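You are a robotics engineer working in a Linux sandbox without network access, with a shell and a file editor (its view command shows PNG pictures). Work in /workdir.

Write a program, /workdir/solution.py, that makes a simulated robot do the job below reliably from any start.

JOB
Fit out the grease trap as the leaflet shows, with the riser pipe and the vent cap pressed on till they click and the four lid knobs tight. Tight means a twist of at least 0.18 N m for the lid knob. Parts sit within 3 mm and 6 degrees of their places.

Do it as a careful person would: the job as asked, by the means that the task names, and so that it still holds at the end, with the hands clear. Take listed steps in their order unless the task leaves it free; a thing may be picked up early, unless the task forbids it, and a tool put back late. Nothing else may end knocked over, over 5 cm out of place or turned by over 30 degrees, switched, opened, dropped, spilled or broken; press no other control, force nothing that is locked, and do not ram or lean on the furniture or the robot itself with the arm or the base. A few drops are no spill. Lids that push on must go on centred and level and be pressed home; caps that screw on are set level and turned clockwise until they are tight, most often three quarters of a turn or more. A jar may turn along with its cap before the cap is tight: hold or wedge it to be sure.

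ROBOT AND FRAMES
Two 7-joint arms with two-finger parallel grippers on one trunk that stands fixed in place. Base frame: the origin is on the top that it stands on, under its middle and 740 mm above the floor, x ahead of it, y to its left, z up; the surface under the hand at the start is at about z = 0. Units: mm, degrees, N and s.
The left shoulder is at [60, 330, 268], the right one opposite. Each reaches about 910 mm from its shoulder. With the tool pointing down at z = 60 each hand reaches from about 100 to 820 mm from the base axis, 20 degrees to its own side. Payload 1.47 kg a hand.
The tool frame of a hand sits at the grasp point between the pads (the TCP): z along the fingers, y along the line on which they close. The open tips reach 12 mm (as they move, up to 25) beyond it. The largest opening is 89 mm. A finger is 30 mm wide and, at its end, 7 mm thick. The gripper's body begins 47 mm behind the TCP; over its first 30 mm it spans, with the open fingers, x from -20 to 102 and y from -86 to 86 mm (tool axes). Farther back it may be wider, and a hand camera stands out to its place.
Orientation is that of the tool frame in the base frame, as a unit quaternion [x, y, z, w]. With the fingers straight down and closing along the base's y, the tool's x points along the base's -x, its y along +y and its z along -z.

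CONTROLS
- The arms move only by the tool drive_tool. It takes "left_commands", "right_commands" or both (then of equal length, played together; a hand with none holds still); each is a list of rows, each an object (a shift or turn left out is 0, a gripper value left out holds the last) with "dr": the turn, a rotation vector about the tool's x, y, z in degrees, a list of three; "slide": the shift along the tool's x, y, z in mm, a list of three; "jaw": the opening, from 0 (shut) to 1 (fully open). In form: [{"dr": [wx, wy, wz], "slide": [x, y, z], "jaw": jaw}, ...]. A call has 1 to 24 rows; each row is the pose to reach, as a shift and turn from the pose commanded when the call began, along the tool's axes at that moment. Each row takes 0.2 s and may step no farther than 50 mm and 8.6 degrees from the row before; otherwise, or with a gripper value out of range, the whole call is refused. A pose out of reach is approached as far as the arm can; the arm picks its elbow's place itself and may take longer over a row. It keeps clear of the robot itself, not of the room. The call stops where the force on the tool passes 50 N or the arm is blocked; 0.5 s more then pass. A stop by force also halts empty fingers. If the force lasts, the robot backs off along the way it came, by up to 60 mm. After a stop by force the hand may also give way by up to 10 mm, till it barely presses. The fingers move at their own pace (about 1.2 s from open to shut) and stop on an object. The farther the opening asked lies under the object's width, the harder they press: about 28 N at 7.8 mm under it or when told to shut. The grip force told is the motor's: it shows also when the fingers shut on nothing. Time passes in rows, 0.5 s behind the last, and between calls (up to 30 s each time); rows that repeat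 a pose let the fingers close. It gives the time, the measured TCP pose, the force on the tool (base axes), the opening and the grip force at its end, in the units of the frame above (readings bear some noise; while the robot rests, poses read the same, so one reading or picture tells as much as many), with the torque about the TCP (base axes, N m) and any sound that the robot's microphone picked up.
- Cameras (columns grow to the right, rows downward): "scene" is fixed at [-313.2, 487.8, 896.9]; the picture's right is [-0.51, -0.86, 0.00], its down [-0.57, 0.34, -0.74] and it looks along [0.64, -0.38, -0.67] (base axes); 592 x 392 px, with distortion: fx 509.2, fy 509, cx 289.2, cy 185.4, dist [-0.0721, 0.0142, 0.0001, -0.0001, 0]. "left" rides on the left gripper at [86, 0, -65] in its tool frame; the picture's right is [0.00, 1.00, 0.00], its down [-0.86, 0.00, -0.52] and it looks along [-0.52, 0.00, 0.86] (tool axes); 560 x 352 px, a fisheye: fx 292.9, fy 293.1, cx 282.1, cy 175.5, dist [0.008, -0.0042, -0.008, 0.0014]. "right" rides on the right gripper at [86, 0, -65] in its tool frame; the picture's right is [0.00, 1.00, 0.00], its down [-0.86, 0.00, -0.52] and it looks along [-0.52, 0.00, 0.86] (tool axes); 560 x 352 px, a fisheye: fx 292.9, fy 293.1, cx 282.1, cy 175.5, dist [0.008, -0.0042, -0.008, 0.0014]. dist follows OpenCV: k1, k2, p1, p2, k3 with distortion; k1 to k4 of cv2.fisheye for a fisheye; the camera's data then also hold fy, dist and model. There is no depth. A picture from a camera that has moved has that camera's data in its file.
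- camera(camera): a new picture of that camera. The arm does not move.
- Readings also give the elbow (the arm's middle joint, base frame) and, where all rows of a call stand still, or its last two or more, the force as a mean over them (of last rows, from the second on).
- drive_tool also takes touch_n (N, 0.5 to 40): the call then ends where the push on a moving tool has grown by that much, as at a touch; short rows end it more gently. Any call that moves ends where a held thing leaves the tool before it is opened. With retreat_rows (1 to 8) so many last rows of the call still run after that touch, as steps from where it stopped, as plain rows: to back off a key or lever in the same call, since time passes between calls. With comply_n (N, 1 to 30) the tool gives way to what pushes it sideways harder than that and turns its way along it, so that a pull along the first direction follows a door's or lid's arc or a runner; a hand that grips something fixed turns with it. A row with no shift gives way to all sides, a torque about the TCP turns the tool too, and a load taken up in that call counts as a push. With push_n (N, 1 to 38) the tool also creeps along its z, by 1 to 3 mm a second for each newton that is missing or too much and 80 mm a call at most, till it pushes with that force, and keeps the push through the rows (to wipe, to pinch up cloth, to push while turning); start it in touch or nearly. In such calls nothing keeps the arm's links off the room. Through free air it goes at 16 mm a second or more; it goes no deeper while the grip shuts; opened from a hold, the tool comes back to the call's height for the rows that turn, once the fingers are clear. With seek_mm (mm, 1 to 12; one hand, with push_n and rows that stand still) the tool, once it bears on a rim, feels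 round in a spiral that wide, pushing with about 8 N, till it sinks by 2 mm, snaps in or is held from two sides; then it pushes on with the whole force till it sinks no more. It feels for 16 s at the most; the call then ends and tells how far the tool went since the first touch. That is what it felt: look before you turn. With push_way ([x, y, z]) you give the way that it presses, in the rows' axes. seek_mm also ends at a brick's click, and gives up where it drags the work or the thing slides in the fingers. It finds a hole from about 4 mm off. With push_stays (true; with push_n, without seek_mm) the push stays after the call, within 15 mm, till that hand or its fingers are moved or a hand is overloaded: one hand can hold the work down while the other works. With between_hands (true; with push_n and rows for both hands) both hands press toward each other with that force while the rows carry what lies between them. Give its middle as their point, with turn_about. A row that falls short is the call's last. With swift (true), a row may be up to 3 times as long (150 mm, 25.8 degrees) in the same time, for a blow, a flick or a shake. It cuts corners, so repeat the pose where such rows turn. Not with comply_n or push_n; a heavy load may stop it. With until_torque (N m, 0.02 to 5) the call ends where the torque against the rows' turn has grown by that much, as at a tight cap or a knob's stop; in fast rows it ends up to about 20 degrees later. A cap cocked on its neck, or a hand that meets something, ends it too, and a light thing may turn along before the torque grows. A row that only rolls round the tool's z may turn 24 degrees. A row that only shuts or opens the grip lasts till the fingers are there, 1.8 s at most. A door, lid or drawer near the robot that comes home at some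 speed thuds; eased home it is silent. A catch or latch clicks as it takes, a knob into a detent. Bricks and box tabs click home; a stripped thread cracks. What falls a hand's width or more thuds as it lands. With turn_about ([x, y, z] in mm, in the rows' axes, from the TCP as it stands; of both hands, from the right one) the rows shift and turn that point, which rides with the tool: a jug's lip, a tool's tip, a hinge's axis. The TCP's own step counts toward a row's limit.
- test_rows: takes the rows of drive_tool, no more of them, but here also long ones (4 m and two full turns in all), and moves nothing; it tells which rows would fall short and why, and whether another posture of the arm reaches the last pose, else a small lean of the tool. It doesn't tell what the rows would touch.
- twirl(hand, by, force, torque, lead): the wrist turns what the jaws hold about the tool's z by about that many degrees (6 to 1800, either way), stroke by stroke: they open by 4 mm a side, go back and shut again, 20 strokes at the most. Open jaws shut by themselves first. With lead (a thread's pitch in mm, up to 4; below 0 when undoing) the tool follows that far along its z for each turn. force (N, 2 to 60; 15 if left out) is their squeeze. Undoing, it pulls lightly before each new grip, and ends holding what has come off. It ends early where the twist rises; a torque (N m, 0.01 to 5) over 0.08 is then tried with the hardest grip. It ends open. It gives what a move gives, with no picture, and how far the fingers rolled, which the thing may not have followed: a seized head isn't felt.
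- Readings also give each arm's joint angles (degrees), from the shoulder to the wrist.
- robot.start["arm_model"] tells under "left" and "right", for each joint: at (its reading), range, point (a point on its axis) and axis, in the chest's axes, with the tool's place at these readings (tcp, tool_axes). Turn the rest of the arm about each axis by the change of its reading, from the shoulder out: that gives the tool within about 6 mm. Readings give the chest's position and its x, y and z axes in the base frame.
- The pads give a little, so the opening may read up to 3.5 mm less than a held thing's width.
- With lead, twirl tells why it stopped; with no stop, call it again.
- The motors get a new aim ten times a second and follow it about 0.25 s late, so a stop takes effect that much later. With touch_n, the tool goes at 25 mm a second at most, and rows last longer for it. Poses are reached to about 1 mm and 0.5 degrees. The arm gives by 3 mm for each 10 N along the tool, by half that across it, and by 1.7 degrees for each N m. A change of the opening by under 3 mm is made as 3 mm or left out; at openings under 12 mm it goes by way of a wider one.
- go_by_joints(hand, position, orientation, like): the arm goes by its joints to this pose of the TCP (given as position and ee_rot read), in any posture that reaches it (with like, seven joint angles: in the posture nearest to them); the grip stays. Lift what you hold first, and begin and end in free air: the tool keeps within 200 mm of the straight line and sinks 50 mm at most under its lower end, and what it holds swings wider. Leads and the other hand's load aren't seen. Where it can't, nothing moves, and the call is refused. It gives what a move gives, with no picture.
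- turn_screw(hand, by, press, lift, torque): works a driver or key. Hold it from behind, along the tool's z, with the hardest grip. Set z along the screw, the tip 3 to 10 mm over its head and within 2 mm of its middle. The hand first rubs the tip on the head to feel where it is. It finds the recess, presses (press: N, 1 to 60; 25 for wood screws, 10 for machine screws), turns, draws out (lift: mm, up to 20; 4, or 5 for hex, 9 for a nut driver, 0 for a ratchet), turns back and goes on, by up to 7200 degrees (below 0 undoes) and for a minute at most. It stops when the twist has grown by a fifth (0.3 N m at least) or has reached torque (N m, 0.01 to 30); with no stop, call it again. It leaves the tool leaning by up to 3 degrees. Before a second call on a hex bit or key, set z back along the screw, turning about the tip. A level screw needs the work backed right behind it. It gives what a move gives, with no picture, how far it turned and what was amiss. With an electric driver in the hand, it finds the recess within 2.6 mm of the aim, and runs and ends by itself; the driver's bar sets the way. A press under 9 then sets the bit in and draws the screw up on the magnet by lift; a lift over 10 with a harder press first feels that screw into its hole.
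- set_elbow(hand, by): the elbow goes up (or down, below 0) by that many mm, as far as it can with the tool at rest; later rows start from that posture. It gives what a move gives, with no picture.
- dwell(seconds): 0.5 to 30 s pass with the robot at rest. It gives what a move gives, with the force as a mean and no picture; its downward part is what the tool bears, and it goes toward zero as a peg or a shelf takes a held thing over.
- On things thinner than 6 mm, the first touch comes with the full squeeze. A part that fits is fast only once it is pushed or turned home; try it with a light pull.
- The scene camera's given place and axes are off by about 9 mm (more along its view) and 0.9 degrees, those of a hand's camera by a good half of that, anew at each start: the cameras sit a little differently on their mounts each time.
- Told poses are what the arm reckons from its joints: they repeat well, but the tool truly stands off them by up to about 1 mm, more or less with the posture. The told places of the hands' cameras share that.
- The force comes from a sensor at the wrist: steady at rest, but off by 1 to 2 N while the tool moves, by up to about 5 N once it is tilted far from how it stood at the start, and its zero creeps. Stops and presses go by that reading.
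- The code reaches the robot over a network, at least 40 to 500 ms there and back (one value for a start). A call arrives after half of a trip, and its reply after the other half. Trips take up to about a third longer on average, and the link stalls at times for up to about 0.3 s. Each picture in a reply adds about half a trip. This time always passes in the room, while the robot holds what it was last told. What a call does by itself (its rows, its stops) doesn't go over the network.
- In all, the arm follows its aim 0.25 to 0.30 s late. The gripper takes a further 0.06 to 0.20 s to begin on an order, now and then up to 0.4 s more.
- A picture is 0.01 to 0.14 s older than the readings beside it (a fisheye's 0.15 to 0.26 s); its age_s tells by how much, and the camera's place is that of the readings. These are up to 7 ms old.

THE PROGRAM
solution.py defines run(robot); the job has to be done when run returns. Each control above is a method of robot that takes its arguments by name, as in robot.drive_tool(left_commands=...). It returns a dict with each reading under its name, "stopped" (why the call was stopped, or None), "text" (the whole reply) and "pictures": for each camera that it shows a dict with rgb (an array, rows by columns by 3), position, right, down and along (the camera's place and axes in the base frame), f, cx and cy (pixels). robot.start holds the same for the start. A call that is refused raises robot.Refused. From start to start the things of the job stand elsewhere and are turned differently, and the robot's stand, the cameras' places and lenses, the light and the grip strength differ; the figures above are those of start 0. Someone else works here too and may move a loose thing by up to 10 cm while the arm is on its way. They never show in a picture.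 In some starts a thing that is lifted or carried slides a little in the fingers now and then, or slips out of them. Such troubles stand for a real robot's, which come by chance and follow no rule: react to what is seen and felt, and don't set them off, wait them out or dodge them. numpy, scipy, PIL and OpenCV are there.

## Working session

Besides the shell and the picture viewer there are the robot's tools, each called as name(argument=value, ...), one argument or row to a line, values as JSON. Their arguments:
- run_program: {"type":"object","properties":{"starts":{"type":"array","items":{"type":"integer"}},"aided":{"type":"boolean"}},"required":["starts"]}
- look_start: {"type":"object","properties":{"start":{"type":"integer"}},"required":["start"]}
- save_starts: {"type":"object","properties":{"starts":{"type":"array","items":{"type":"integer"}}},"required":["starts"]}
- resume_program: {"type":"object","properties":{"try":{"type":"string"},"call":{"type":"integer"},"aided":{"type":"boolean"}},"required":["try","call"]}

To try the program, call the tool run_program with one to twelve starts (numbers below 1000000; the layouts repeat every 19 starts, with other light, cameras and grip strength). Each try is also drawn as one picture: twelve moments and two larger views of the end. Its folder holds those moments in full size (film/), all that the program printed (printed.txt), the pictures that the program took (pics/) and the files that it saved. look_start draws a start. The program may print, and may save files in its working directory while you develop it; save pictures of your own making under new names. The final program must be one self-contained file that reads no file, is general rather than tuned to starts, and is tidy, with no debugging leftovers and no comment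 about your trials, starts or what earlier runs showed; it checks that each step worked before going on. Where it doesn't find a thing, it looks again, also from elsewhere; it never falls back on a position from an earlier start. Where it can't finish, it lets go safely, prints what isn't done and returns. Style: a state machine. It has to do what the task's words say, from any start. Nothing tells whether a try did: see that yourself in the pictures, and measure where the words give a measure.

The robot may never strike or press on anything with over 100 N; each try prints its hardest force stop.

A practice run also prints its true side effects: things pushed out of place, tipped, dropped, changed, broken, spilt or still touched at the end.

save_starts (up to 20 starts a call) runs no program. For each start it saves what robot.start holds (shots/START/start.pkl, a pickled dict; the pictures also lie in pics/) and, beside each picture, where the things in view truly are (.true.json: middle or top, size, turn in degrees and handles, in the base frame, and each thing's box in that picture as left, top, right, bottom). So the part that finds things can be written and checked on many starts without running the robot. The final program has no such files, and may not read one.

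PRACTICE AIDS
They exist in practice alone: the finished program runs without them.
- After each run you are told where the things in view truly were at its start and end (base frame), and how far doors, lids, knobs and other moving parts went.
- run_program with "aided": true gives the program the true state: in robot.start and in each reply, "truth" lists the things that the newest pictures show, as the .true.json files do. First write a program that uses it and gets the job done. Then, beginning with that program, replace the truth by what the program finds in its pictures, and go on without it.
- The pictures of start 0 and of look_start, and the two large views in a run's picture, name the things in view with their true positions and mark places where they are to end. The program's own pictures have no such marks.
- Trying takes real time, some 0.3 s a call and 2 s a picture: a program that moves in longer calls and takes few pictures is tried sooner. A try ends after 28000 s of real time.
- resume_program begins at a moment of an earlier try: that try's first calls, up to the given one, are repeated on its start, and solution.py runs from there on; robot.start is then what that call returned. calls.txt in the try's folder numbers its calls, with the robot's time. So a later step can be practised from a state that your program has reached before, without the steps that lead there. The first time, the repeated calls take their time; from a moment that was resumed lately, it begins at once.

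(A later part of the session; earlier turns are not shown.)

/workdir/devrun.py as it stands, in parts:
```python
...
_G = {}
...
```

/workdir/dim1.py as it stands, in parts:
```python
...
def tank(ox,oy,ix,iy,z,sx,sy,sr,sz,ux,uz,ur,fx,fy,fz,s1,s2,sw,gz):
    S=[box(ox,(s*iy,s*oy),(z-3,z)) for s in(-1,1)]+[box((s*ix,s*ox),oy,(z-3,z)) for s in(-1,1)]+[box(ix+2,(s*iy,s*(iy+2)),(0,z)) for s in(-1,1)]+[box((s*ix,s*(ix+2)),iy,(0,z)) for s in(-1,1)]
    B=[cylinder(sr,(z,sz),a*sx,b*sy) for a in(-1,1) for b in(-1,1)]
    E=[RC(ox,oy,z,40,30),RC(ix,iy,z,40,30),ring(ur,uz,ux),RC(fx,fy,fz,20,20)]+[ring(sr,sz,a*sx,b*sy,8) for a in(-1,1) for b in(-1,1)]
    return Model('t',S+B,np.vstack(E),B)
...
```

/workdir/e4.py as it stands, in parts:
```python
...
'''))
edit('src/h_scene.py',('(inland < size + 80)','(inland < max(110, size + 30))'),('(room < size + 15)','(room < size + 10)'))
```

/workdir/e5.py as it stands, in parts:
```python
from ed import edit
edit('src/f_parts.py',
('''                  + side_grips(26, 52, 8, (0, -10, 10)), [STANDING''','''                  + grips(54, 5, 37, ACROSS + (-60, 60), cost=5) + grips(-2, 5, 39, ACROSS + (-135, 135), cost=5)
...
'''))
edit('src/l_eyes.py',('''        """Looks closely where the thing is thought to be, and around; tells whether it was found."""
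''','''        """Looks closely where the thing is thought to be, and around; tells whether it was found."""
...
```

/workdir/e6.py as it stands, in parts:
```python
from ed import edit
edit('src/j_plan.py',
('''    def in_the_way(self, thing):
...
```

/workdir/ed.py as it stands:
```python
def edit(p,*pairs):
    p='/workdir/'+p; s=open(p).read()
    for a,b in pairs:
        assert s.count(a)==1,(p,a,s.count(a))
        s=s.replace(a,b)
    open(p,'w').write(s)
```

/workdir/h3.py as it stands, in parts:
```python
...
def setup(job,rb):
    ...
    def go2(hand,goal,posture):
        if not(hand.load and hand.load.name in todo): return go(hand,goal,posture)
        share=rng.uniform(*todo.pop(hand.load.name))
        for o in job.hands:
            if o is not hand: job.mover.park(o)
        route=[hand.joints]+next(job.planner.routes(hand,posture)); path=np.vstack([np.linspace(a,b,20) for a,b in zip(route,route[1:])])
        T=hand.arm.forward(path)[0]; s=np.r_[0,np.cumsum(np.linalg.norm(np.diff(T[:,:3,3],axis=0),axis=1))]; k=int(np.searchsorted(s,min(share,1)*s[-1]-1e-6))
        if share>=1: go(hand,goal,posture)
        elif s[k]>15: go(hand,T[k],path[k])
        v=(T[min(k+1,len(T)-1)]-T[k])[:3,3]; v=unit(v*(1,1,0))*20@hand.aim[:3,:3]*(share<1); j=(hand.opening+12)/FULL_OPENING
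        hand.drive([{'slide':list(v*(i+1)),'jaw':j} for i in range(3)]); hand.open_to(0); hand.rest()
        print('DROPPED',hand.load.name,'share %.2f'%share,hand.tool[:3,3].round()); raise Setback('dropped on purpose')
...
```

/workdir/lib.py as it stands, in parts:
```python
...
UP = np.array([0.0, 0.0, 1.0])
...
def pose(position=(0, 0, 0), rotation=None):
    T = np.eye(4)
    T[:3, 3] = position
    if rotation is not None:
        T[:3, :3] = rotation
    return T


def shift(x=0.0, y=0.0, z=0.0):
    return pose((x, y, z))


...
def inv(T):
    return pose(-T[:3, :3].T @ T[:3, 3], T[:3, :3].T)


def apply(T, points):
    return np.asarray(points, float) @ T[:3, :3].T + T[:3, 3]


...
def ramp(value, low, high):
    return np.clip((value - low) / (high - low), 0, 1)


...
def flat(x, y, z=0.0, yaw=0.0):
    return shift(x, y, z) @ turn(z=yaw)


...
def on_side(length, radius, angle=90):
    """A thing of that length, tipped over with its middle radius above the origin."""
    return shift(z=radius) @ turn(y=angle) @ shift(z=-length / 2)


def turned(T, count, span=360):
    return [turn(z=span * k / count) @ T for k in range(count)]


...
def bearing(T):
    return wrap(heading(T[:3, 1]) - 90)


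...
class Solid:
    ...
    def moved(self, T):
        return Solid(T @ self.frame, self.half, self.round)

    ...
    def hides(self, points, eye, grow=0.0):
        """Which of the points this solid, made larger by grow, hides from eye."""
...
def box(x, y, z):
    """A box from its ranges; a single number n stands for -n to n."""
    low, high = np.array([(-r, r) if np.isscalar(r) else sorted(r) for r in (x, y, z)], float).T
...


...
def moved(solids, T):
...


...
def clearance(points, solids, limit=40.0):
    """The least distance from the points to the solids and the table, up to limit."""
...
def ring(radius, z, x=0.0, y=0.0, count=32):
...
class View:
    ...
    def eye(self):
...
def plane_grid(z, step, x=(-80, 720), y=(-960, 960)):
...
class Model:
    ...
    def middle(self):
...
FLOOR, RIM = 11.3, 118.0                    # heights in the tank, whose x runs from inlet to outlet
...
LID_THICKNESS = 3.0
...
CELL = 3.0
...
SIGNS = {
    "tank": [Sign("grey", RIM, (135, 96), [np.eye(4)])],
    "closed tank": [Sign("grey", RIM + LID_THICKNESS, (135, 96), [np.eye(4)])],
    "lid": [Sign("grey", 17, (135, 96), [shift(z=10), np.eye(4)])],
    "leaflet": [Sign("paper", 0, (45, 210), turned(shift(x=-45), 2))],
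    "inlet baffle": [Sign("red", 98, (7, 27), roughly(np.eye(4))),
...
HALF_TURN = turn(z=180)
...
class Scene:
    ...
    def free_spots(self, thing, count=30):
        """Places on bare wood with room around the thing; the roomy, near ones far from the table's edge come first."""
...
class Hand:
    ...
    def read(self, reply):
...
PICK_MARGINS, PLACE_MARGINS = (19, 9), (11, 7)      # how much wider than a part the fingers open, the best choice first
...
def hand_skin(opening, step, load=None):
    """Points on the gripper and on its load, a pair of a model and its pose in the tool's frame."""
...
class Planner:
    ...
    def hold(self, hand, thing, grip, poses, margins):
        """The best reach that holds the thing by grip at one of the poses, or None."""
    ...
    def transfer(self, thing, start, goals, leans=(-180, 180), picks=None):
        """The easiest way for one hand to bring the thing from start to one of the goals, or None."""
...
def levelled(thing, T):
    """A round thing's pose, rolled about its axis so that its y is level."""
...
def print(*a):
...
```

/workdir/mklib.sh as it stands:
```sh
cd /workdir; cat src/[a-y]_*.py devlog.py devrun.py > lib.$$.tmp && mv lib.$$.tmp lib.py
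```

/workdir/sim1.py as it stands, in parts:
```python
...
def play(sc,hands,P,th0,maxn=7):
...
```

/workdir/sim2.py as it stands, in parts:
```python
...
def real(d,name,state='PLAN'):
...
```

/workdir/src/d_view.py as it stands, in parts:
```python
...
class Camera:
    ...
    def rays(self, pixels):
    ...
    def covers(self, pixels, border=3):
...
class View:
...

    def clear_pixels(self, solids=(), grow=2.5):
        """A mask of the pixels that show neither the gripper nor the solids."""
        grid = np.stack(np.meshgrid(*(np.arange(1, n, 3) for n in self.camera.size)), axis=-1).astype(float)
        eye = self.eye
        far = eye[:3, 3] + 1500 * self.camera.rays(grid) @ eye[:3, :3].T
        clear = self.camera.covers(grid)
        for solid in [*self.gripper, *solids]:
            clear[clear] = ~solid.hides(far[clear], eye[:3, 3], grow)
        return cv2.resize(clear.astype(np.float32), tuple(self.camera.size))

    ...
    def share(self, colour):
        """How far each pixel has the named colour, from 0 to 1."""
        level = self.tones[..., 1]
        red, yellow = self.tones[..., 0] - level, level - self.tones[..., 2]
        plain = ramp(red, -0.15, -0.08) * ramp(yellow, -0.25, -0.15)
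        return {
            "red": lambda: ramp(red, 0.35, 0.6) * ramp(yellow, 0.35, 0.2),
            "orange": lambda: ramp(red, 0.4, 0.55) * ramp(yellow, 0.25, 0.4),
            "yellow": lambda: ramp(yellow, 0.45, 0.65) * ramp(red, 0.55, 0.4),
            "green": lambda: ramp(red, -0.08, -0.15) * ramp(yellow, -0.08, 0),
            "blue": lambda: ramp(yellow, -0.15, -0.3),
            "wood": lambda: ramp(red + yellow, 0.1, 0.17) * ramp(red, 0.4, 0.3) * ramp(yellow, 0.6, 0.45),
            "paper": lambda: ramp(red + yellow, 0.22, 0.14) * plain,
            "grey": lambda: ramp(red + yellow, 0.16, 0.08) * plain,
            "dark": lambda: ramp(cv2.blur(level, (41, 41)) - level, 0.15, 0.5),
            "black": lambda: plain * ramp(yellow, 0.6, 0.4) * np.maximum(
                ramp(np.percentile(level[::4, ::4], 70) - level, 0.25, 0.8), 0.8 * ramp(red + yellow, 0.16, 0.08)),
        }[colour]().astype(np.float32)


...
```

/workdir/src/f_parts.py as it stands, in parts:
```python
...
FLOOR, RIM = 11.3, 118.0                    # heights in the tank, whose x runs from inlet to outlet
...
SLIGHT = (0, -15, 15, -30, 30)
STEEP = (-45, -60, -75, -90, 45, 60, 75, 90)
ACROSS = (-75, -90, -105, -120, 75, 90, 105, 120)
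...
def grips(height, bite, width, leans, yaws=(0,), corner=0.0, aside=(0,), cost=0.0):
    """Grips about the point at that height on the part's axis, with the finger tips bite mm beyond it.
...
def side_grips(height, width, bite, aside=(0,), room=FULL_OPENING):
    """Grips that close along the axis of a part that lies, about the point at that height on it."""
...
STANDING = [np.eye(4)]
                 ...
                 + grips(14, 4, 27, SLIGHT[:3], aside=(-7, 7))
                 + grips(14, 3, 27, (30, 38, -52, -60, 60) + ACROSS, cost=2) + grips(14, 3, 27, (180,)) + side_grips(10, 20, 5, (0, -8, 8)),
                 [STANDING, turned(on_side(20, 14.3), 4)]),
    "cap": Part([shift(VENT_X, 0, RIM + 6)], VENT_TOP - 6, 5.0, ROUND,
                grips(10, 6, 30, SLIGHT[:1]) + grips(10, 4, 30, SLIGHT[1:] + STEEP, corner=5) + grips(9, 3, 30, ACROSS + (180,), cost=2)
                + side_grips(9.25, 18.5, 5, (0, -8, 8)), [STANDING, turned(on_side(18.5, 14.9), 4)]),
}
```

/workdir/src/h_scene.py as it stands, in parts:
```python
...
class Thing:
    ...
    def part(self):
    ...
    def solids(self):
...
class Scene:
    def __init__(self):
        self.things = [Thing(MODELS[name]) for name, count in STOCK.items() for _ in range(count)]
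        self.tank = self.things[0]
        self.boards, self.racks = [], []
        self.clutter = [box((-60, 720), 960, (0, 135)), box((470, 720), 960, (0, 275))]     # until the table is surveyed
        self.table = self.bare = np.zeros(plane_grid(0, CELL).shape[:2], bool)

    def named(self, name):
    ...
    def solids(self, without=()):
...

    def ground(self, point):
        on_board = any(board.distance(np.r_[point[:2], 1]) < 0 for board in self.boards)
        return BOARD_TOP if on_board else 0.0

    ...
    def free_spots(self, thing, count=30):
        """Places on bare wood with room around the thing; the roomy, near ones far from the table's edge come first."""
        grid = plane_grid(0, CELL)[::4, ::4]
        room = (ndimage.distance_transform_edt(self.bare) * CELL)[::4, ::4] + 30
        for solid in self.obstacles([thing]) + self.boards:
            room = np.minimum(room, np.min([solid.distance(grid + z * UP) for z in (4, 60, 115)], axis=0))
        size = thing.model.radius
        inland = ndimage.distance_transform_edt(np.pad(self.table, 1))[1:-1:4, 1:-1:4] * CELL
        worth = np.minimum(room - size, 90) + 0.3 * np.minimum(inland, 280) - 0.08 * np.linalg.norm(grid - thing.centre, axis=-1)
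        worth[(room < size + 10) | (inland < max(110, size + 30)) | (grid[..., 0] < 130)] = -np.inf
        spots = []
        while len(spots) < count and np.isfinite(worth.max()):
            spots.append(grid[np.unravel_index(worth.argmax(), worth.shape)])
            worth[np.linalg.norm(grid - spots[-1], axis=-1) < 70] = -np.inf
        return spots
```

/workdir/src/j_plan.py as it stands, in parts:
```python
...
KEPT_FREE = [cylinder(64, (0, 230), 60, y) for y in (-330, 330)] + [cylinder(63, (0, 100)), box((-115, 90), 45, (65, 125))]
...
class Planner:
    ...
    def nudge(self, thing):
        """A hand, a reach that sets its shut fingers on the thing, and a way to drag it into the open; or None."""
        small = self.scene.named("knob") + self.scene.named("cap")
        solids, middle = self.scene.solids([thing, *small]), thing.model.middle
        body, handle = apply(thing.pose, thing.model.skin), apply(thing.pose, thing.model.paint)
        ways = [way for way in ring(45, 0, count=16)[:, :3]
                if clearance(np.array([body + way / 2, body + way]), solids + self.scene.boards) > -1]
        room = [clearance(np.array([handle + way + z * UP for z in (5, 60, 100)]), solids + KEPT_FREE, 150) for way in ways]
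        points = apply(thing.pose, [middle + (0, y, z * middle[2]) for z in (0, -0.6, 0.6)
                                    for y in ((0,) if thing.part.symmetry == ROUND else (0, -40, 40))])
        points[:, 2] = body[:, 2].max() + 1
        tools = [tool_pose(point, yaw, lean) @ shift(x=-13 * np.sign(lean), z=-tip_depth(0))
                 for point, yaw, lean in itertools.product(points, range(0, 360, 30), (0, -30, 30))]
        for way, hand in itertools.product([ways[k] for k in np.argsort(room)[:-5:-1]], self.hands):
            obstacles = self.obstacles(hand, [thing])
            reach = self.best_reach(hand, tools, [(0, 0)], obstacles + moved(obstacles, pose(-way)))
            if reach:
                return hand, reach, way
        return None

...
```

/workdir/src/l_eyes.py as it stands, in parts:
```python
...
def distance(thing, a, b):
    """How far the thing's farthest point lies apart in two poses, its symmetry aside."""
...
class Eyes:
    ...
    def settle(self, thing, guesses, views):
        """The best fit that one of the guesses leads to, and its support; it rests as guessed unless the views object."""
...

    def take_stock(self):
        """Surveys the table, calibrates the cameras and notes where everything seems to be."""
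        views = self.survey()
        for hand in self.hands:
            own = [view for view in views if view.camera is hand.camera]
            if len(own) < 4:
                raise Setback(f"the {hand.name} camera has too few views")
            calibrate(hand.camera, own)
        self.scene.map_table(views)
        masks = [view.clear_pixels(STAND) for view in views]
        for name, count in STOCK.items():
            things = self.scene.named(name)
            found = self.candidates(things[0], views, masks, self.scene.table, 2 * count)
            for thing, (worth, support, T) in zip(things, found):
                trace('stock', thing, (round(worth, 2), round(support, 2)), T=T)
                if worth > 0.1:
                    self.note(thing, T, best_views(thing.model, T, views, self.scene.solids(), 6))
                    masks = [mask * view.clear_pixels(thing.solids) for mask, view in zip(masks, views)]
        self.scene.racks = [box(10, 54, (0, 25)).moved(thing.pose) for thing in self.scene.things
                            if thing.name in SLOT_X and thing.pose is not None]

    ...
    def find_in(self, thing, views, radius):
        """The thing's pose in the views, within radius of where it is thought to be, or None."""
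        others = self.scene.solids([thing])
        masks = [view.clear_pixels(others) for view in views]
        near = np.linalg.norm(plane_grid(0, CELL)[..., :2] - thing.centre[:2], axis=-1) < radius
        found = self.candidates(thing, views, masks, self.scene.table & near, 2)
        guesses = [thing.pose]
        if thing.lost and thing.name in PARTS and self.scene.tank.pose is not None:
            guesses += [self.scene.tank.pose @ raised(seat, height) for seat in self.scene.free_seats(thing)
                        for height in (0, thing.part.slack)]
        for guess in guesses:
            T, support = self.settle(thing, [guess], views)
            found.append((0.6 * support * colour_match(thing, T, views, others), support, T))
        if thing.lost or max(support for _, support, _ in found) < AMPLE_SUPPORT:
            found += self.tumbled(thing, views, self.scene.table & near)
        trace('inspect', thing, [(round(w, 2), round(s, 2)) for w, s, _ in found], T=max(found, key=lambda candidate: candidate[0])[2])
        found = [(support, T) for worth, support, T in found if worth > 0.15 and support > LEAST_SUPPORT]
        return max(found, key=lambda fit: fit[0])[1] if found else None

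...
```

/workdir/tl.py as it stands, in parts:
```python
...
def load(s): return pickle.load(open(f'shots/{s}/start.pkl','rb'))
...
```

View /workdir/v.png

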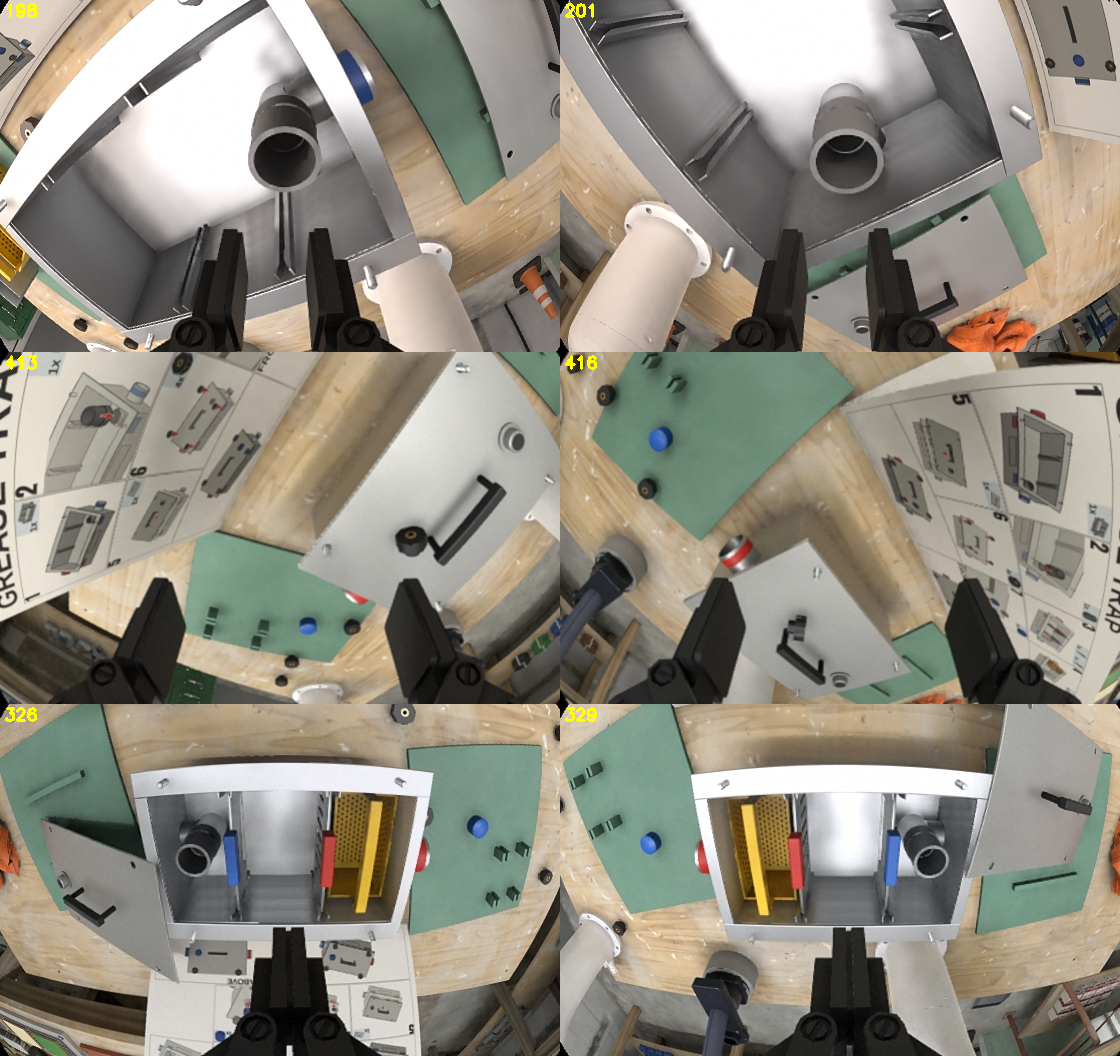

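```bash
cd /workdir; python3 - <<'E'
from ed import edit
edit('src/f_parts.py',
('''                 + grips(14, 3, 27, (30, 38, -52, -60, 60) + ACROSS, cost=2) + grips(14, 3, 27, (180,)) + side_grips(10, 20, 5, (0, -8, 8)),
''','''                 + grips(14, 3, 27, (30, 38, -52, -60, 60) + ACROSS, cost=2) + grips(14, 3, 27, (180,))
                 + grips(16, 2.2, 27, (-135, 135), corner=-17.5) + side_grips(10, 20, 5, (0, -8, 8)),
'''),
('''                + side_grips(9.25, 18.5, 5, (0, -8, 8)), [STANDING''','''                + grips(7, 4, 30, (-135, 135), corner=-5) + side_grips(9.25, 18.5, 5, (0, -8, 8)),
                [STANDING'''))
edit('src/h_scene.py',
('''        self.table = self.bare = np.zeros(plane_grid(0, CELL).shape[:2], bool)
''','''        self.table = self.bare = np.zeros(plane_grid(0, CELL).shape[:2], bool)
'''),
('''    def ground(self, point):
''','''    def inland(self, points):
        """How far the points lie from the table's edge."""
        cells = plane_grid(0, CELL)[self.table][:, :2]
        return np.minimum(points[..., :2] - cells.min(axis=0), cells.max(axis=0) - points[..., :2]).min(axis=-1)

    def ground(self, point):
'''),
('''        inland = ndimage.distance_transform_edt(np.pad(self.table, 1))[1:-1:4, 1:-1:4] * CELL
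''','''        inland = self.inland(grid)
'''))
edit('src/j_plan.py',
('''        ways = [way for way in ring(45, 0, count=16)[:, :3]
                if clearance(np.array([body + way / 2, body + way]), solids + self.scene.boards) > -1]
        room = [clearance(np.array([handle + way + z * UP for z in (5, 60, 100)]), solids + KEPT_FREE, 150) for way in ways]
''','''
        def room(way):
            above = np.array([handle + way + z * UP for z in (20, 60, 100)])
            return min(clearance(above, solids + KEPT_FREE, 150), self.scene.inland(handle + way).min())

        ways = [way for length in (45, 22) for way in ring(length, 0, count=16)[:, :3] if room(way) > room(0) + 2
                and clearance(np.array([body + way / 2, body + way]), solids + self.scene.boards) > -1]
'''),
('''        for way, hand in itertools.product([ways[k] for k in np.argsort(room)[:-5:-1]], self.hands):''',
'''        for way, hand in itertools.product(sorted(ways, key=room, reverse=True)[:5], self.hands):'''))
E
cat > sim4.py <<'E'
from sim2 import *
name=sys.argv[1]; kind=sys.argv[2]
for s in map(int,sys.argv[3:]):
    rng=np.random.default_rng(s)
    for k in range(3 if kind=='tank' else 1):
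        sc,hands,P=real('023_start%d'%s,name); th=sc.named(name)[0]; tk=sc.tank.pose
        for _ in range(999):
            if kind=='tank': T=tk@flat(rng.uniform(-110,110),rng.uniform(-60,60),FLOOR+.2,rng.uniform(0,360))@th.part.rests[-1][0]
            else:
                p=th.centre+rng.normal(0,80,3); L=2*th.model.middle[2]; T=flat(p[0],p[1],sc.ground(p),0)@on_side(L,L/2,180)
            if clearance(apply(T,th.model.skin),sc.solids([th]))>0 and clearance(apply(T,th.model.skin),sc.boards)>-1: break
        th.pose=T; print(s,apply(inv(tk),th.centre).round(),'yaw %d'%bearing(inv(tk)@T),' | '.join(play(sc,hands,P,th)),flush=True)
E
sh mklib.sh; export OMP_NUM_THREADS=1; (timeout 500 python3 sim4.py riser tank 59 62 65 > s1.txt 2>&1 &  sleep 3; (timeout 240 python3 sim4.py cap inv 59 62 65; timeout 240 python3 sim4.py knob inv 59 62 65) > s2.txt 2>&1; wait); cat s1.txt s2.txt | cut -c1-260
```

```text
59 [19. 39. 31.] yaw 42 l l-105 w39 c24 [568. 166.] t89 top204/2 10+0s | l l-60 w37 c9 [580. 132.] t0 top205/1 3+0s | l l0 w37 c4 seat+0 top184/2 1+0s
59 [-27. -38.  31.] yaw 57 r l75 w37 c14 [ 556. -550.] t89 top223/2 16+0s | r l45 w37 c9 [ 556. -576.] t0 top207/1 4+0s | r l0 w37 c7 seat+0 top235/1 1+0s
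59 [-86.   1.  31.] yaw -70 CLEAR None | DRAG [-17. -42.] | r l-105 w37 c23 [ 556. -550.] t89 top210/2 8+0s | r l45 w37 c9 [ 556. -576.] t0 top207/1 4+0s | r l0 w37 c7 seat+0 top235/1 1+0s
62 [24. 30. 31.] yaw -78 r l75 w39 c21 [ 520. -730.] t89 top278/1 13+0s | r l-75 w37 c18 [ 520. -756.] t0 top204/2 7+0s | r l0 w37 c7 seat+0 top261/1 1+0s
62 [-47.  23.  31.] yaw -26 CLEAR None | CLEAR2 None | NO PLAN 3s
62 [-58.  39.  31.] yaw 7 CLEAR None | DRAG [-45.   0.] | CLEAR None | CLEAR2 None | NO PLAN 4s
65 [-11.  -7.  31.] yaw -82 r l-105 w37 c18 [ 542. -708.] t89 top224/1 79+0s | r l-75 w37 c18 [ 604. -492.] t0 top204/2 8+0s | r l0 w37 c5 seat+0 top219/1 0+0s
65 [ 5. -7. 31.] yaw -51 l l-105 w37 c18 [ 162. -156.] t89 top205/1 72+0s | l l-60 w37 c15 [160. -12.] t0 top204/2 20+0s | l l0 w37 c4 seat+0 top220/1 0+0s
65 [-44.  22.  31.] yaw 22 l l90 w52 c15 [ 136. -146.] t89 top208/1 27+0s | r l-75 w37 c22 [160. -48.] t0 top207/1 23+0s | l l0 w37 c3 seat+0 top211/1 0+0s
59 [-216.  -15.   17.] yaw 89 CLEAR None | DRAG [-32.  32.] | CLEAR None | DRAG [-32.  32.] | CLEAR None | DRAG [-17.  42.] | CLEAR None | DRAG [-17.  42.] | CLEAR None | CLEAR2 None | NO PLAN 6s
62 [-235.  -74.   17.] yaw 90 CLEAR None | DRAG [ 0. 22.] | CLEAR None | CLEAR2 None | NO PLAN 9s
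65 [-291.  -92.   17.] yaw 89 CLEAR None | DRAG [-42.  17.] | CLEAR None | CLEAR2 None | NO PLAN 10s
59 [-566. -321.   10.] yaw 90 CLEAR None | CLEAR2 None | NO PLAN 3s
62 [   3. -348.   10.] yaw 90 CLEAR None | DRAG [45.  0.] | CLEAR None | DRAG [32. 32.] | CLEAR None | DRAG [16. 16.] | CLEAR None | CLEAR2 None | NO PLAN 6s
65 [-304. -408.   10.] yaw 90 CLEAR None | DRAG [45.  0.] | CLEAR None | DRAG [45.  0.] | CLEAR None | DRAG [42. 17.] | CLEAR None | DRAG [45.  0.] | CLEAR None | DRAG [45.  0.] | CLEAR None | DRAG [45.  0.] | CLEAR None | CLEAR2 None | NO PLAN 11s
```

```bash
cd /workdir; cat > t43.py <<'E'
from sim2 import *
for name in('cap','knob'):
    sc,hands,P=real('023_start59',name); th=sc.named(name)[0]; L=2*th.model.middle[2]
    spot=pose(sc.free_spots(th)[0]); th.pose=spot@on_side(L,L/2,180); print(name,th.pose[:3,3],L)
    for g in th.part.grips:
        if abs(g.lean)>100:
            tool=levelled(th,th.pose)@g.tool; pts=apply(tool,hand_skin(g.width,8)); tip=(pts-tool[:3,3])@tool[:3,2]>-20
            print(g.lean,'tips %.1f body %.1f'%(pts[tip,2].min(),pts[~tip,2].min()),[bool(P.hold(h,th,g,[th.pose],PICK_MARGINS)) for h in hands],[[bool(P.hold(h,th,g,[spot@r],PLACE_MARGINS)) for r in th.part.rests[1]] for h in hands] if abs(g.lean)==135 else '')
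    print([P.transfer(th,spot@r,[spot]) is not None for r in th.part.rests[1]])
E
python3 t43.py
```

```text
cap [544.  240.   18.5] 18.5
-105 tips -6.7 body -74.3 [False, False] 
-120 tips -5.9 body -38.2 [False, False] 
105 tips -6.7 body -23.5 [False, False] 
120 tips -5.9 body 7.7 [False, False] 
180 tips 6.5 body 55.1 [True, False] 
-135 tips -0.1 body -2.1 [False, False] [[False, False, False, False], [False, False, False, False]]
135 tips -0.1 body 35.6 [False, False] [[False, False, False, False], [False, False, False, False]]
[False, False, False, False]
knob [544. 240.  20.] 20.0
-105 tips -10.2 body -77.7 [False, False] 
-120 tips -9.4 body -41.6 [False, False] 
105 tips -10.2 body -27.0 [False, False] 
120 tips -9.4 body 4.3 [False, False] 
180 tips 3.0 body 51.6 [True, False] 
-135 tips -0.1 body -2.0 [False, False] [[False, False, False, False], [False, False, False, False]]
135 tips -0.1 body 35.7 [False, False] [[False, False, False, False], [False, False, False, False]]
[False, False, False, False]
```

```bash
cd /workdir; python3 - <<'E'
from ed import edit
edit('src/f_parts.py',('grips(16, 2.2, 27, (-135, 135), corner=-17.5)','grips(14, 2.2, 27, (-135, 135), corner=-17.5)'),
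('grips(7, 4, 30, (-135, 135), corner=-5)','grips(6, 4, 30, (-135, 135), corner=-8)'),
('grips(10, 4, 30, SLIGHT[1:] + STEEP, corner=5)','grips(10, 4, 30, SLIGHT[1:], corner=5) + grips(11.5, 4, 30, STEEP, corner=10)'))
E
cat > t43.py <<'E'
from sim2 import *
for name in('cap','knob'):
    sc,hands,P=real('023_start59',name); th=sc.named(name)[0]; L=2*th.model.middle[2]
    print([s[:2].tolist() for s in sc.free_spots(th)][:12])
    spot=shift(480,330,0)
    for g in th.part.grips:
        if 30<abs(g.lean)<170 and g.width>25:
            o=[]
            for T in (spot,spot@th.part.rests[1][0],spot@th.part.rests[1][0]@HALF_TURN,spot@on_side(L,L/2,180)):
                tool=T@g.tool; pts=apply(tool,hand_skin(g.width,8)); tip=(pts-tool[:3,3])@tool[:3,2]>-20
                o.append('%5.1f/%4.0f'%(pts[tip,2].min(),pts[~tip,2].min()) if pts[~tip,2].min()>0 else '     -    ')
            print('%5d'%g.lean,*o,[int(any(P.hold(h,th,g,[spot@r],PLACE_MARGINS) is not None for h in hands)) for r in [np.eye(4)]+th.part.rests[1]])
E
sh mklib.sh; python3 t43.py
```

```text
[[544.0, 240.0], [556.0, 168.0], [580.0, 96.0], [604.0, 288.0], [412.0, -48.0], [544.0, -552.0], [220.0, 300.0], [544.0, -624.0], [424.0, -120.0], [520.0, -744.0], [424.0, -192.0], [136.0, -132.0]]
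  -45   2.4/  38      -          -          -     [1, 0, 0, 0, 0]
  -60   3.1/  17      -      -0.9/  27      -     [1, 0, 0, 0, 0]
  -75      -          -       4.4/  52      -     [0, 1, 1, 0, 1]
  -90      -          -      10.9/  60      -     [0, 1, 1, 1, 1]
   45   2.4/   0  -4.2/  32      -          -     [0, 0, 0, 0, 0]
   60      -      -0.9/  42      -          -     [0, 0, 0, 0, 0]
   75      -       4.4/  52      -          -     [0, 0, 1, 1, 1]
   90      -      10.9/  60      -          -     [0, 1, 1, 1, 1]
  -75      -          -       7.9/  55      -     [0, 1, 1, 1, 1]
  -90      -          -      11.9/  60      -     [0, 1, 1, 1, 1]
 -105      -          -       7.9/  55      -     [0, 1, 1, 1, 1]
 -120      -          -       4.3/  47      -     [0, 1, 1, 1, 1]
   75      -       7.9/  55      -          -     [0, 1, 1, 1, 1]
   90      -      11.9/  60      -          -     [0, 1, 1, 1, 1]
  105      -       7.9/  55      -          -     [0, 1, 1, 1, 1]
  120      -       4.3/  32      -      -5.9/   8 [0, 1, 1, 1, 1]
 -135      -          -      -3.2/  33   2.4/   0 [0, 0, 0, 0, 0]
  135      -          -          -       2.4/  38 [0, 0, 0, 0, 0]
[[544.0, 240.0], [556.0, 168.0], [580.0, 96.0], [604.0, 288.0], [256.0, 300.0], [412.0, -48.0], [544.0, -552.0], [136.0, -132.0], [136.0, 228.0], [136.0, -36.0], [544.0, -624.0], [520.0, -744.0]]
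  -45   1.7/  37      -          -          -     [1, 0, 0, 0, 0]
  -60   1.4/  15      -      -0.2/  28      -     [1, 0, 0, 0, 0]
  -75      -          -       4.1/  52      -     [0, 1, 1, 0, 1]
  -90      -          -       9.3/  58      -     [0, 1, 1, 1, 1]
   45      -      -3.0/  33      -          -     [0, 0, 0, 0, 0]
   60      -      -0.2/  43      -          -     [0, 0, 0, 0, 0]
   75      -       4.1/  52      -          -     [0, 0, 1, 1, 1]
   90      -       9.3/  58      -          -     [0, 1, 1, 1, 1]
   38   1.8/  14  -0.2/  29      -          -     [1, 0, 0, 0, 0]
  -52  -0.5/  29      -       2.1/  14      -     [0, 1, 1, 1, 1]
  -60  -1.4/  12      -       3.7/  32      -     [0, 1, 1, 1, 1]
   60      -       3.7/  47      -          -     [0, 1, 1, 1, 1]
  -75      -          -       7.3/  55      -     [0, 1, 1, 1, 1]
  -90      -          -      11.3/  60      -     [0, 1, 1, 1, 1]
 -105      -          -       7.3/  55      -     [0, 1, 1, 1, 1]
 -120      -          -       3.7/  47      -     [0, 1, 1, 1, 1]
   75      -       7.3/  55      -          -     [0, 1, 1, 1, 1]
   90      -      11.3/  60      -          -     [0, 1, 1, 1, 1]
  105      -       7.3/  55      -          -     [0, 1, 1, 1, 1]
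  120      -       3.7/  32      -      -9.4/   4 [0, 1, 1, 1, 1]
 -135      -          -      -7.3/  28      -     [0, 0, 0, 0, 0]
  135      -          -          -       1.9/  38 [0, 0, 0, 0, 0]
```

```bash
cd /workdir; python3 - <<'E'
from ed import edit
edit('src/f_parts.py',('grips(14, 2.2, 27, (-135, 135), corner=-17.5)','grips(14, 2.2, 27, (128,), corner=-16)'),
('grips(6, 4, 30, (-135, 135), corner=-8)','grips(6.5, 4, 30, (128,), corner=-8)'),
('grips(10, 4, 30, SLIGHT[1:], corner=5) + grips(11.5, 4, 30, STEEP, corner=10)','grips(10, 4, 30, SLIGHT[1:] + STEEP, corner=5)'),
('[STANDING, turned(on_side(20, 14.3), 4)]','[STANDING, turned(on_side(20, 14.3), 4), turned(on_side(20, 22), 4)]'),
('[STANDING, turned(on_side(18.5, 14.9), 4)]','[STANDING, turned(on_side(18.5, 14.9), 4), turned(on_side(18.5, 19), 4)]'))
E
sh mklib.sh; sed -i 's/rests\[1\]\[0\]/rests[-1][0]/g; s/30<abs(g.lean)<170/g.lean==128/' t43.py; python3 t43.py | cut -c1-100;  export OMP_NUM_THREADS=1; (timeout 400 python3 sim4.py cap inv 59 62 65 > s1.txt 2>&1 &  sleep 3; timeout 400 python3 sim4.py knob inv 59 62 65 > s2.txt 2>&1; wait); cat s1.txt s2.txt | cut -c1-260
```

```text
[[544.0, 240.0], [556.0, 168.0], [580.0, 96.0], [604.0, 288.0], [412.0, -48.0], [544.0, -552.0], [22
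  128      -       2.1/  14      -       1.9/  31 [0, 0, 0, 0, 0]
[[544.0, 240.0], [556.0, 168.0], [580.0, 96.0], [604.0, 288.0], [256.0, 300.0], [412.0, -48.0], [544
  128      -       2.7/  15      -       2.0/  32 [0, 0, 0, 0, 0]
59 [-216.  -15.   17.] yaw 89 l l128 w30 c21 [544. 231.] t89 top203/1 21+0s | l l45 w30 c15 seat+0 top202/2 3+0s
62 [-235.  -74.   17.] yaw 90 l l128 w30 c22 [544. 231.] t89 top203/1 22+0s | l l-60 w30 c17 seat+0 top231/2 3+0s
65 [-291.  -92.   17.] yaw 89 l l128 w30 c22 [592. 291.] t89 top203/1 29+0s | l l45 w30 c14 seat+0 top201/2 2+0s
59 [-566. -321.   10.] yaw 90 CLEAR None | CLEAR2 None | NO PLAN 3s
62 [   3. -348.   10.] yaw 90 r l128 w27 c24 [ 556. -538.] t89 top229/1 25+0s | r l90 w27 c14 seat+0 top280/1 3+0s
65 [-304. -408.   10.] yaw 90 r l128 w27 c20 [ 148. -182.] t89 top208/2 21+0s | l l-90 w27 c19 seat+0 top228/2 4+0s
```

```bash
cd /workdir; python3 - <<'E'
from ed import edit
edit('src/d_view.py',
('''    def clear_pixels(self, solids=(), grow=2.5):
        """A mask of the pixels that show neither the gripper nor the solids."""
        grid = np.stack(np.meshgrid(*(np.arange(1, n, 3) for n in self.camera.size)), axis=-1).astype(float)
        eye = self.eye
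        far = eye[:3, 3] + 1500 * self.camera.rays(grid) @ eye[:3, :3].T
        clear = self.camera.covers(grid)
        for solid in [*self.gripper, *solids]:
            clear[clear] = ~solid.hides(far[clear], eye[:3, 3], grow)
''','''    def clear_pixels(self, solids=(), z=0.0):
        """A mask of the pixels in which neither the gripper nor the solids hide the plane at height z."""
        grid = np.stack(np.meshgrid(*(np.arange(1, n, 3) for n in self.camera.size)), axis=-1).astype(float)
        eye = self.eye
        way = self.camera.rays(grid) @ eye[:3, :3].T
        far = eye[:3, 3] + way * (z - eye[2, 3]) / np.minimum(way[..., 2:], -0.1)
        clear = self.camera.covers(grid)
        for solid in [*self.gripper, *solids]:
            clear[clear] = ~solid.hides(far[clear], eye[:3, 3], 2.5)
'''),
('''        return {
            "red":''','''        shaded = ramp(np.percentile(level[::4, ::4], 70) - level, 0.25, 0.8)
        return {
            "red":'''),
('''            "black": lambda: plain * ramp(yellow, 0.6, 0.4) * np.maximum(
                ramp(np.percentile(level[::4, ::4], 70) - level, 0.25, 0.8), 0.8 * ramp(red + yellow, 0.16, 0.08)),
''','''            "shaded": lambda: shaded,
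            "black": lambda: plain * ramp(yellow, 0.6, 0.4) * np.maximum(shaded, 0.8 * ramp(red + yellow, 0.16, 0.08)),
'''))
edit('src/l_eyes.py',
('''    def take_stock(self):''','''    def in_trap(self, thing, views):
        """The like for a small, dull thing that has fallen into the tank or onto its lid."""
        tank, others, found = self.scene.tank, self.scene.solids([thing]), []
        ground = FLOOR if tank.name == "tank" else RIM + LID_THICKNESS
        region = box(135, 96, RIM).moved(tank.pose).distance(plane_grid(0, CELL)) < 0
        for sign in SIGNS[thing.name]:
            masks = [view.clear_pixels(others, ground + sign.height) for view in views]
            for score, place in spot(replace(sign, colour="shaded"), views, masks, ground, region, 3):
                T, support = self.settle(thing, [place @ attitude for attitude in sign.attitudes], views)
                found.append((score * support, support, T))
        return found

    def take_stock(self):'''),
('''        if thing.lost or max(support''','''        if thing.lost and thing.name in ("riser", "knob") and self.scene.tank.pose is not None:
            found += self.in_trap(thing, views)
        if thing.lost or max(support'''))
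s=open('h3.py').read()
s=s.replace("if not(hand.load and hand.load.name in todo):","if not(hand.load and hand.load.name in todo and job.state.name in _G.get('states',('INSERT','SET_DOWN'))):")
s=s.replace("        if share>=1: go","        if _G.get('over'): k=int(np.argmin(np.linalg.norm(T[:,:2,3]-job.scene.tank.pose[:2,3],axis=1))); share=min(share,.99)\n        if share>=1: go")
open('h3.py','w').write(s)
E
./build.sh devlog.py devrun.py; echo "dict(hook='h3.py',until='inlet baffle',drops={'riser':(0.9,1.1)},seed=2,states=('INSERT',),over=1)" > cfg.txt
```

```text
(no output)
```

run_program(
  starts=[59,62,65,68],
  aided=true,
)

```text
start 59: the program ran to its end; ended at 563 s after 213 calls; force stops 0; side effects: none; picture: runs/032_start59/film.png
truly, at the start (base frame, mm): grease trap tank middle [285.0, -210.0, 67.0], turned -90.0 degrees; inlet baffle middle [347.0, 195.0, 59.0], turned -78.0 degrees; outlet baffle middle [357.0, 146.0, 57.0], turned -78.0 degrees; strainer basket middle [380.0, 59.0, 59.0], turned -78.0 degrees; trap lid middle [262.0, -589.0, 38.0], turned -3.0 degrees; riser pipe middle [137.0, -68.0, 19.0], turned -81.0 degrees; lid knob middle [298.0, 23.0, 18.0], turned -172.0 degrees; lid knob middle [174.0, 112.0, 18.0], turned 48.0 degrees; lid knob middle [166.0, 270.0, 10.0], turned 96.0 degrees; lid knob middle [45.0, 228.0, 10.0], turned -79.0 degrees; vent cap middle [271.0, 81.0, 18.0], turned 56.0 degrees; leaflet middle [557.0, -232.0, 133.0], turned -89.0 degrees; trap parts board middle [305.0, 100.0, 17.0], turned -78.0 degrees; trap lid board middle [276.0, -558.0, 9.0], turned -89.0 degrees
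truly, at the end (base frame, mm): grease trap tank middle [285.0, -210.0, 67.0], turned -90.0 degrees; inlet baffle middle [347.0, 195.0, 59.0], turned -78.0 degrees; outlet baffle middle [357.0, 146.0, 57.0], turned -78.0 degrees; strainer basket middle [380.0, 59.0, 59.0], turned -78.0 degrees; trap lid middle [262.0, -589.0, 38.0], turned -3.0 degrees; riser pipe middle [316.0, -159.0, 30.0], turned 172.0 degrees; lid knob middle [298.0, 23.0, 18.0], turned -172.0 degrees; lid knob middle [174.0, 112.0, 18.0], turned 48.0 degrees; lid knob middle [166.0, 270.0, 10.0], turned 96.0 degrees; lid knob middle [45.0, 228.0, 10.0], turned -79.0 degrees; vent cap middle [271.0, 81.0, 18.0], turned 56.0 degrees; orange work t-shirt middle [262.0, -818.0, 44.0], its own corners (two of the hem, then the upper outer ends) [[270.0, -912.0, 3.0], [244.0, -808.0, 2.0], [391.0, -899.0, 12.0], [202.0, -887.0, 1.0]], the middle of its top edge [294.0, -708.0, 5.0], 12% lying open
truly, parts that move: tile snapper lever turns from 0 (shut) to 55 (open) degrees: -0 at the start, -0 to -0 on the way, -0 at the end
DROPPED riser share 0.99 [ 304. -271.  217.]
Setback in INSERT: dropped on purpose
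Setback in RECOVER: the riser slipped out of the fingers
Setback in PLAN: no hand can take the riser as it lies
Setback in PLAN: no hand can take the riser as it lies
Setback in PLAN: no hand can take the riser as it lies
Setback in PLAN: no hand can take the riser as it lies
Setback in PLAN: no hand can take the riser as it lies
Setback in PLAN: no hand can take the riser as it lies
Setback in PLAN: no hand can take the riser as it lies
Setback in PLAN: no hand can take the riser as it lies
Setback in PLAN: no hand can take the riser as it lies
GAVE UP riser [([316.0, -159.0, 30.0], 172.0, 92)]
DONE riser [([316.0, -159.0, 30.0], 172.0, 92)] setbacks 11 plans 12
Not done: inlet baffle, outlet baffle, basket, lid, knob, knob, knob, knob, cap

start 62: the program ran to its end; ended at 1619 s after 845 calls; force stops 0; side effects: none; picture: runs/032_start62/film.png
truly, at the start (base frame, mm): grease trap tank middle [285.0, -210.0, 67.0], turned -90.0 degrees; inlet baffle middle [347.0, 195.0, 59.0], turned -78.0 degrees; outlet baffle middle [357.0, 146.0, 57.0], turned -78.0 degrees; strainer basket middle [380.0, 59.0, 59.0], turned -78.0 degrees; trap lid middle [219.0, -584.0, 37.0], turned 1.0 degrees; riser pipe middle [114.0, 180.0, 23.0], turned 55.0 degrees; lid knob middle [179.0, 59.0, 18.0], turned 82.0 degrees; lid knob middle [214.0, 205.0, 18.0], turned 18.0 degrees; lid knob middle [18.0, -96.0, 10.0], turned 42.0 degrees; lid knob middle [182.0, 300.0, 10.0], turned 166.0 degrees; vent cap middle [247.0, 97.0, 18.0], turned -78.0 degrees; trap lid board middle [286.0, -541.0, 9.0], turned -82.0 degrees; leaflet middle [553.0, -210.0, 133.0], turned -90.0 degrees; trap parts board middle [305.0, 100.0, 17.0], turned -78.0 degrees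; orange work t-shirt middle [262.0, -818.0, 44.0], its own corners (two of the hem, then the upper outer ends) [[270.0, -912.0, 3.0], [244.0, -808.0, 2.0], [391.0, -899.0, 12.0], [202.0, -887.0, 1.0]], the middle of its top edge [294.0, -708.0, 5.0], 12% lying open
truly, at the end (base frame, mm): grease trap tank middle [285.0, -210.0, 67.0], turned -90.0 degrees; inlet baffle middle [347.0, 195.0, 59.0], turned -78.0 degrees; outlet baffle middle [357.0, 146.0, 57.0], turned -78.0 degrees; strainer basket middle [380.0, 59.0, 59.0], turned -78.0 degrees; trap lid middle [219.0, -584.0, 37.0], turned 1.0 degrees; riser pipe middle [332.0, -161.0, 31.0], turned 29.0 degrees; lid knob middle [179.0, 59.0, 18.0], turned 82.0 degrees; lid knob middle [214.0, 205.0, 18.0], turned 18.0 degrees; lid knob middle [18.0, -96.0, 10.0], turned 42.0 degrees; lid knob middle [182.0, 300.0, 10.0], turned 166.0 degrees; vent cap middle [247.0, 97.0, 18.0], turned -78.0 degrees; orange work t-shirt middle [262.0, -818.0, 44.0], its own corners (two of the hem, then the upper outer ends) [[270.0, -912.0, 3.0], [244.0, -808.0, 2.0], [391.0, -899.0, 12.0], [202.0, -887.0, 1.0]], the middle of its top edge [294.0, -708.0, 5.0], 12% lying open
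truly, parts that move: tile snapper lever turns from 0 (shut) to 55 (open) degrees: -0 at the start, -0 to -0 on the way, -0 at the end; snapper wheel stem slides from 0 (shut) to 4 (open) mm: -0 at the start, -0 to -0 on the way, -0 at the end; snapper scoring wheel turns from 0 (shut) to 360 (open) degrees: 0 at the start, 0 to 0 on the way, 0 at the end; snapper scoring carriage slides from 0 (shut) to 270 (open) mm: 0 at the start, 0 to 0 on the way, 0 at the end; green trial tile slides from 0 (shut) to 4 (open) mm: 0 at the start, 0 to 0 on the way, 0 at the end
DROPPED riser share 0.99 [ 306. -276.  224.]
Setback in INSERT: dropped on purpose
Setback in RECOVER: the riser slipped out of the fingers
A view was left out: there is no clear way for the left hand
Setback in LOCATE: the riser is nowhere to be seen
Setback in LOCATE: the riser is nowhere to be seen
Setback in LOCATE: the riser is nowhere to be seen
GAVE UP riser [([332.0, -161.0, 31.0], 29.0, 92)]
DONE riser [([332.0, -161.0, 31.0], 29.0, 92)] setbacks 11 plans 2
Not done: inlet baffle, outlet baffle, basket, lid, knob, knob, knob, knob, cap

start 65: the program ran to its end; ended at 1392 s after 709 calls; force stops 0; side effects: none; picture: runs/032_start65/film.png
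truly, at the start (base frame, mm): grease trap tank middle [335.0, -160.0, 67.0], turned -90.0 degrees; inlet baffle middle [397.0, 245.0, 59.0], turned -78.0 degrees; outlet baffle middle [407.0, 196.0, 57.0], turned -78.0 degrees; strainer basket middle [460.0, 112.0, 59.0], turned -175.0 degrees; trap lid middle [328.0, -492.0, 38.0], turned 4.0 degrees; riser pipe middle [327.0, 38.0, 27.0], turned -46.0 degrees; lid knob middle [434.0, 366.0, 10.0], turned 58.0 degrees; lid knob middle [16.0, 128.0, 10.0], turned -112.0 degrees; lid knob middle [259.0, 218.0, 18.0], turned 103.0 degrees; lid knob middle [339.0, 317.0, 10.0], turned -110.0 degrees; vent cap middle [332.0, 116.0, 18.0], turned 7.0 degrees; trap parts board middle [355.0, 150.0, 17.0], turned -78.0 degrees; leaflet middle [612.0, -161.0, 133.0], turned -88.0 degrees
truly, at the end (base frame, mm): grease trap tank middle [335.0, -160.0, 67.0], turned -90.0 degrees; inlet baffle middle [397.0, 245.0, 59.0], turned -78.0 degrees; outlet baffle middle [407.0, 196.0, 57.0], turned -78.0 degrees; strainer basket middle [460.0, 112.0, 59.0], turned -175.0 degrees; trap lid middle [328.0, -492.0, 38.0], turned 4.0 degrees; lid knob middle [434.0, 366.0, 10.0], turned 58.0 degrees; lid knob middle [16.0, 128.0, 10.0], turned -112.0 degrees; lid knob middle [259.0, 218.0, 18.0], turned 103.0 degrees; lid knob middle [339.0, 317.0, 10.0], turned -110.0 degrees
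truly, parts that move: tile snapper lever turns from 0 (shut) to 55 (open) degrees: -0 at the start, -0 to -0 on the way, -0 at the end; snapper wheel stem slides from 0 (shut) to 4 (open) mm: -0 at the start, -0 to -0 on the way, -0 at the end; snapper scoring wheel turns from 0 (shut) to 360 (open) degrees: 0 at the start, 0 to 0 on the way, 0 at the end; green trial tile slides from 0 (shut) to 4 (open) mm: 0 at the start, 0 to 0 on the way, 0 at the end; cream trial tile slides from 0 (shut) to 4 (open) mm: 0 at the start, 0 to 0 on the way, 0 at the end; snapper scoring carriage slides from 0 (shut) to 270 (open) mm: 0 at the start, 0 to 0 on the way, 0 at the end
DROPPED riser share 0.94 [ 359. -259.  238.]
Setback in INSERT: dropped on purpose
Setback in RECOVER: the riser slipped out of the fingers
Setback in LOCATE: the riser is nowhere to be seen
A view was left out: there is no clear way for the right hand
Setback in LOCATE: the riser is nowhere to be seen
Setback in LOCATE: the riser is nowhere to be seen
GAVE UP riser [([289.0, -263.0, 31.0], 90.0, 91)]
DONE riser [([289.0, -263.0, 31.0], 90.0, 91)] setbacks 11 plans 3
Not done: inlet baffle, outlet baffle, basket, lid, knob, knob, knob, knob, cap

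start 68: the program ran to its end; ended at 1098 s after 613 calls; force stops 0; side effects: none; picture: runs/032_start68/film.png
truly, at the start (base frame, mm): grease trap tank middle [335.0, -210.0, 67.0], turned -90.0 degrees; inlet baffle middle [397.0, 195.0, 59.0], turned -78.0 degrees; outlet baffle middle [407.0, 146.0, 57.0], turned -78.0 degrees; strainer basket middle [430.0, 59.0, 59.0], turned -78.0 degrees; trap lid middle [297.0, -555.0, 38.0], turned -172.0 degrees; riser pipe middle [96.0, -65.0, 19.0], turned 99.0 degrees; lid knob middle [463.0, -67.0, 10.0], turned -26.0 degrees; lid knob middle [497.0, 279.0, 10.0], turned -15.0 degrees; lid knob middle [187.0, 253.0, 10.0], turned -10.0 degrees; lid knob middle [105.0, 174.0, 10.0], turned -178.0 degrees; vent cap middle [305.0, 60.0, 18.0], turned -90.0 degrees; trap parts board middle [355.0, 100.0, 17.0], turned -78.0 degrees; leaflet middle [603.0, -210.0, 133.0], turned -90.0 degrees; trap lid board middle [310.0, -520.0, 9.0], turned -80.0 degrees
truly, at the end (base frame, mm): grease trap tank middle [335.0, -210.0, 67.0], turned -90.0 degrees; inlet baffle middle [397.0, 195.0, 59.0], turned -78.0 degrees; outlet baffle middle [407.0, 146.0, 57.0], turned -78.0 degrees; strainer basket middle [430.0, 59.0, 59.0], turned -78.0 degrees; trap lid middle [297.0, -555.0, 38.0], turned -172.0 degrees; riser pipe middle [374.0, -193.0, 30.0], turned -73.0 degrees; lid knob middle [463.0, -67.0, 10.0], turned -26.0 degrees; lid knob middle [497.0, 279.0, 10.0], turned -15.0 degrees; lid knob middle [187.0, 253.0, 10.0], turned -10.0 degrees; lid knob middle [105.0, 174.0, 10.0], turned -178.0 degrees; vent cap middle [305.0, 60.0, 18.0], turned -90.0 degrees
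truly, parts that move: snapper wheel stem slides from 0 (shut) to 4 (open) mm: -0 at the start, -0 to -0 on the way, -0 at the end; tile snapper lever turns from 0 (shut) to 55 (open) degrees: -0 at the start, -0 to -0 on the way, -0 at the end; green trial tile slides from 0 (shut) to 4 (open) mm: 0 at the start, 0 to 0 on the way, 0 at the end; cream trial tile slides from 0 (shut) to 4 (open) mm: 0 at the start, 0 to 0 on the way, 0 at the end
DROPPED riser share 0.95 [ 338. -271.  240.]
Setback in INSERT: dropped on purpose
Setback in RECOVER: the riser slipped out of the fingers
Setback in LOCATE: the riser is nowhere to be seen
Setback in LOCATE: the riser is nowhere to be seen
Setback in LOCATE: the riser is nowhere to be seen
GAVE UP riser [([374.0, -193.0, 30.0], -73.0, 92)]
DONE riser [([374.0, -193.0, 30.0], -73.0, 92)] setbacks 11 plans 2
Not done: inlet baffle, outlet baffle, basket, lid, knob, knob, knob, knob, cap
```

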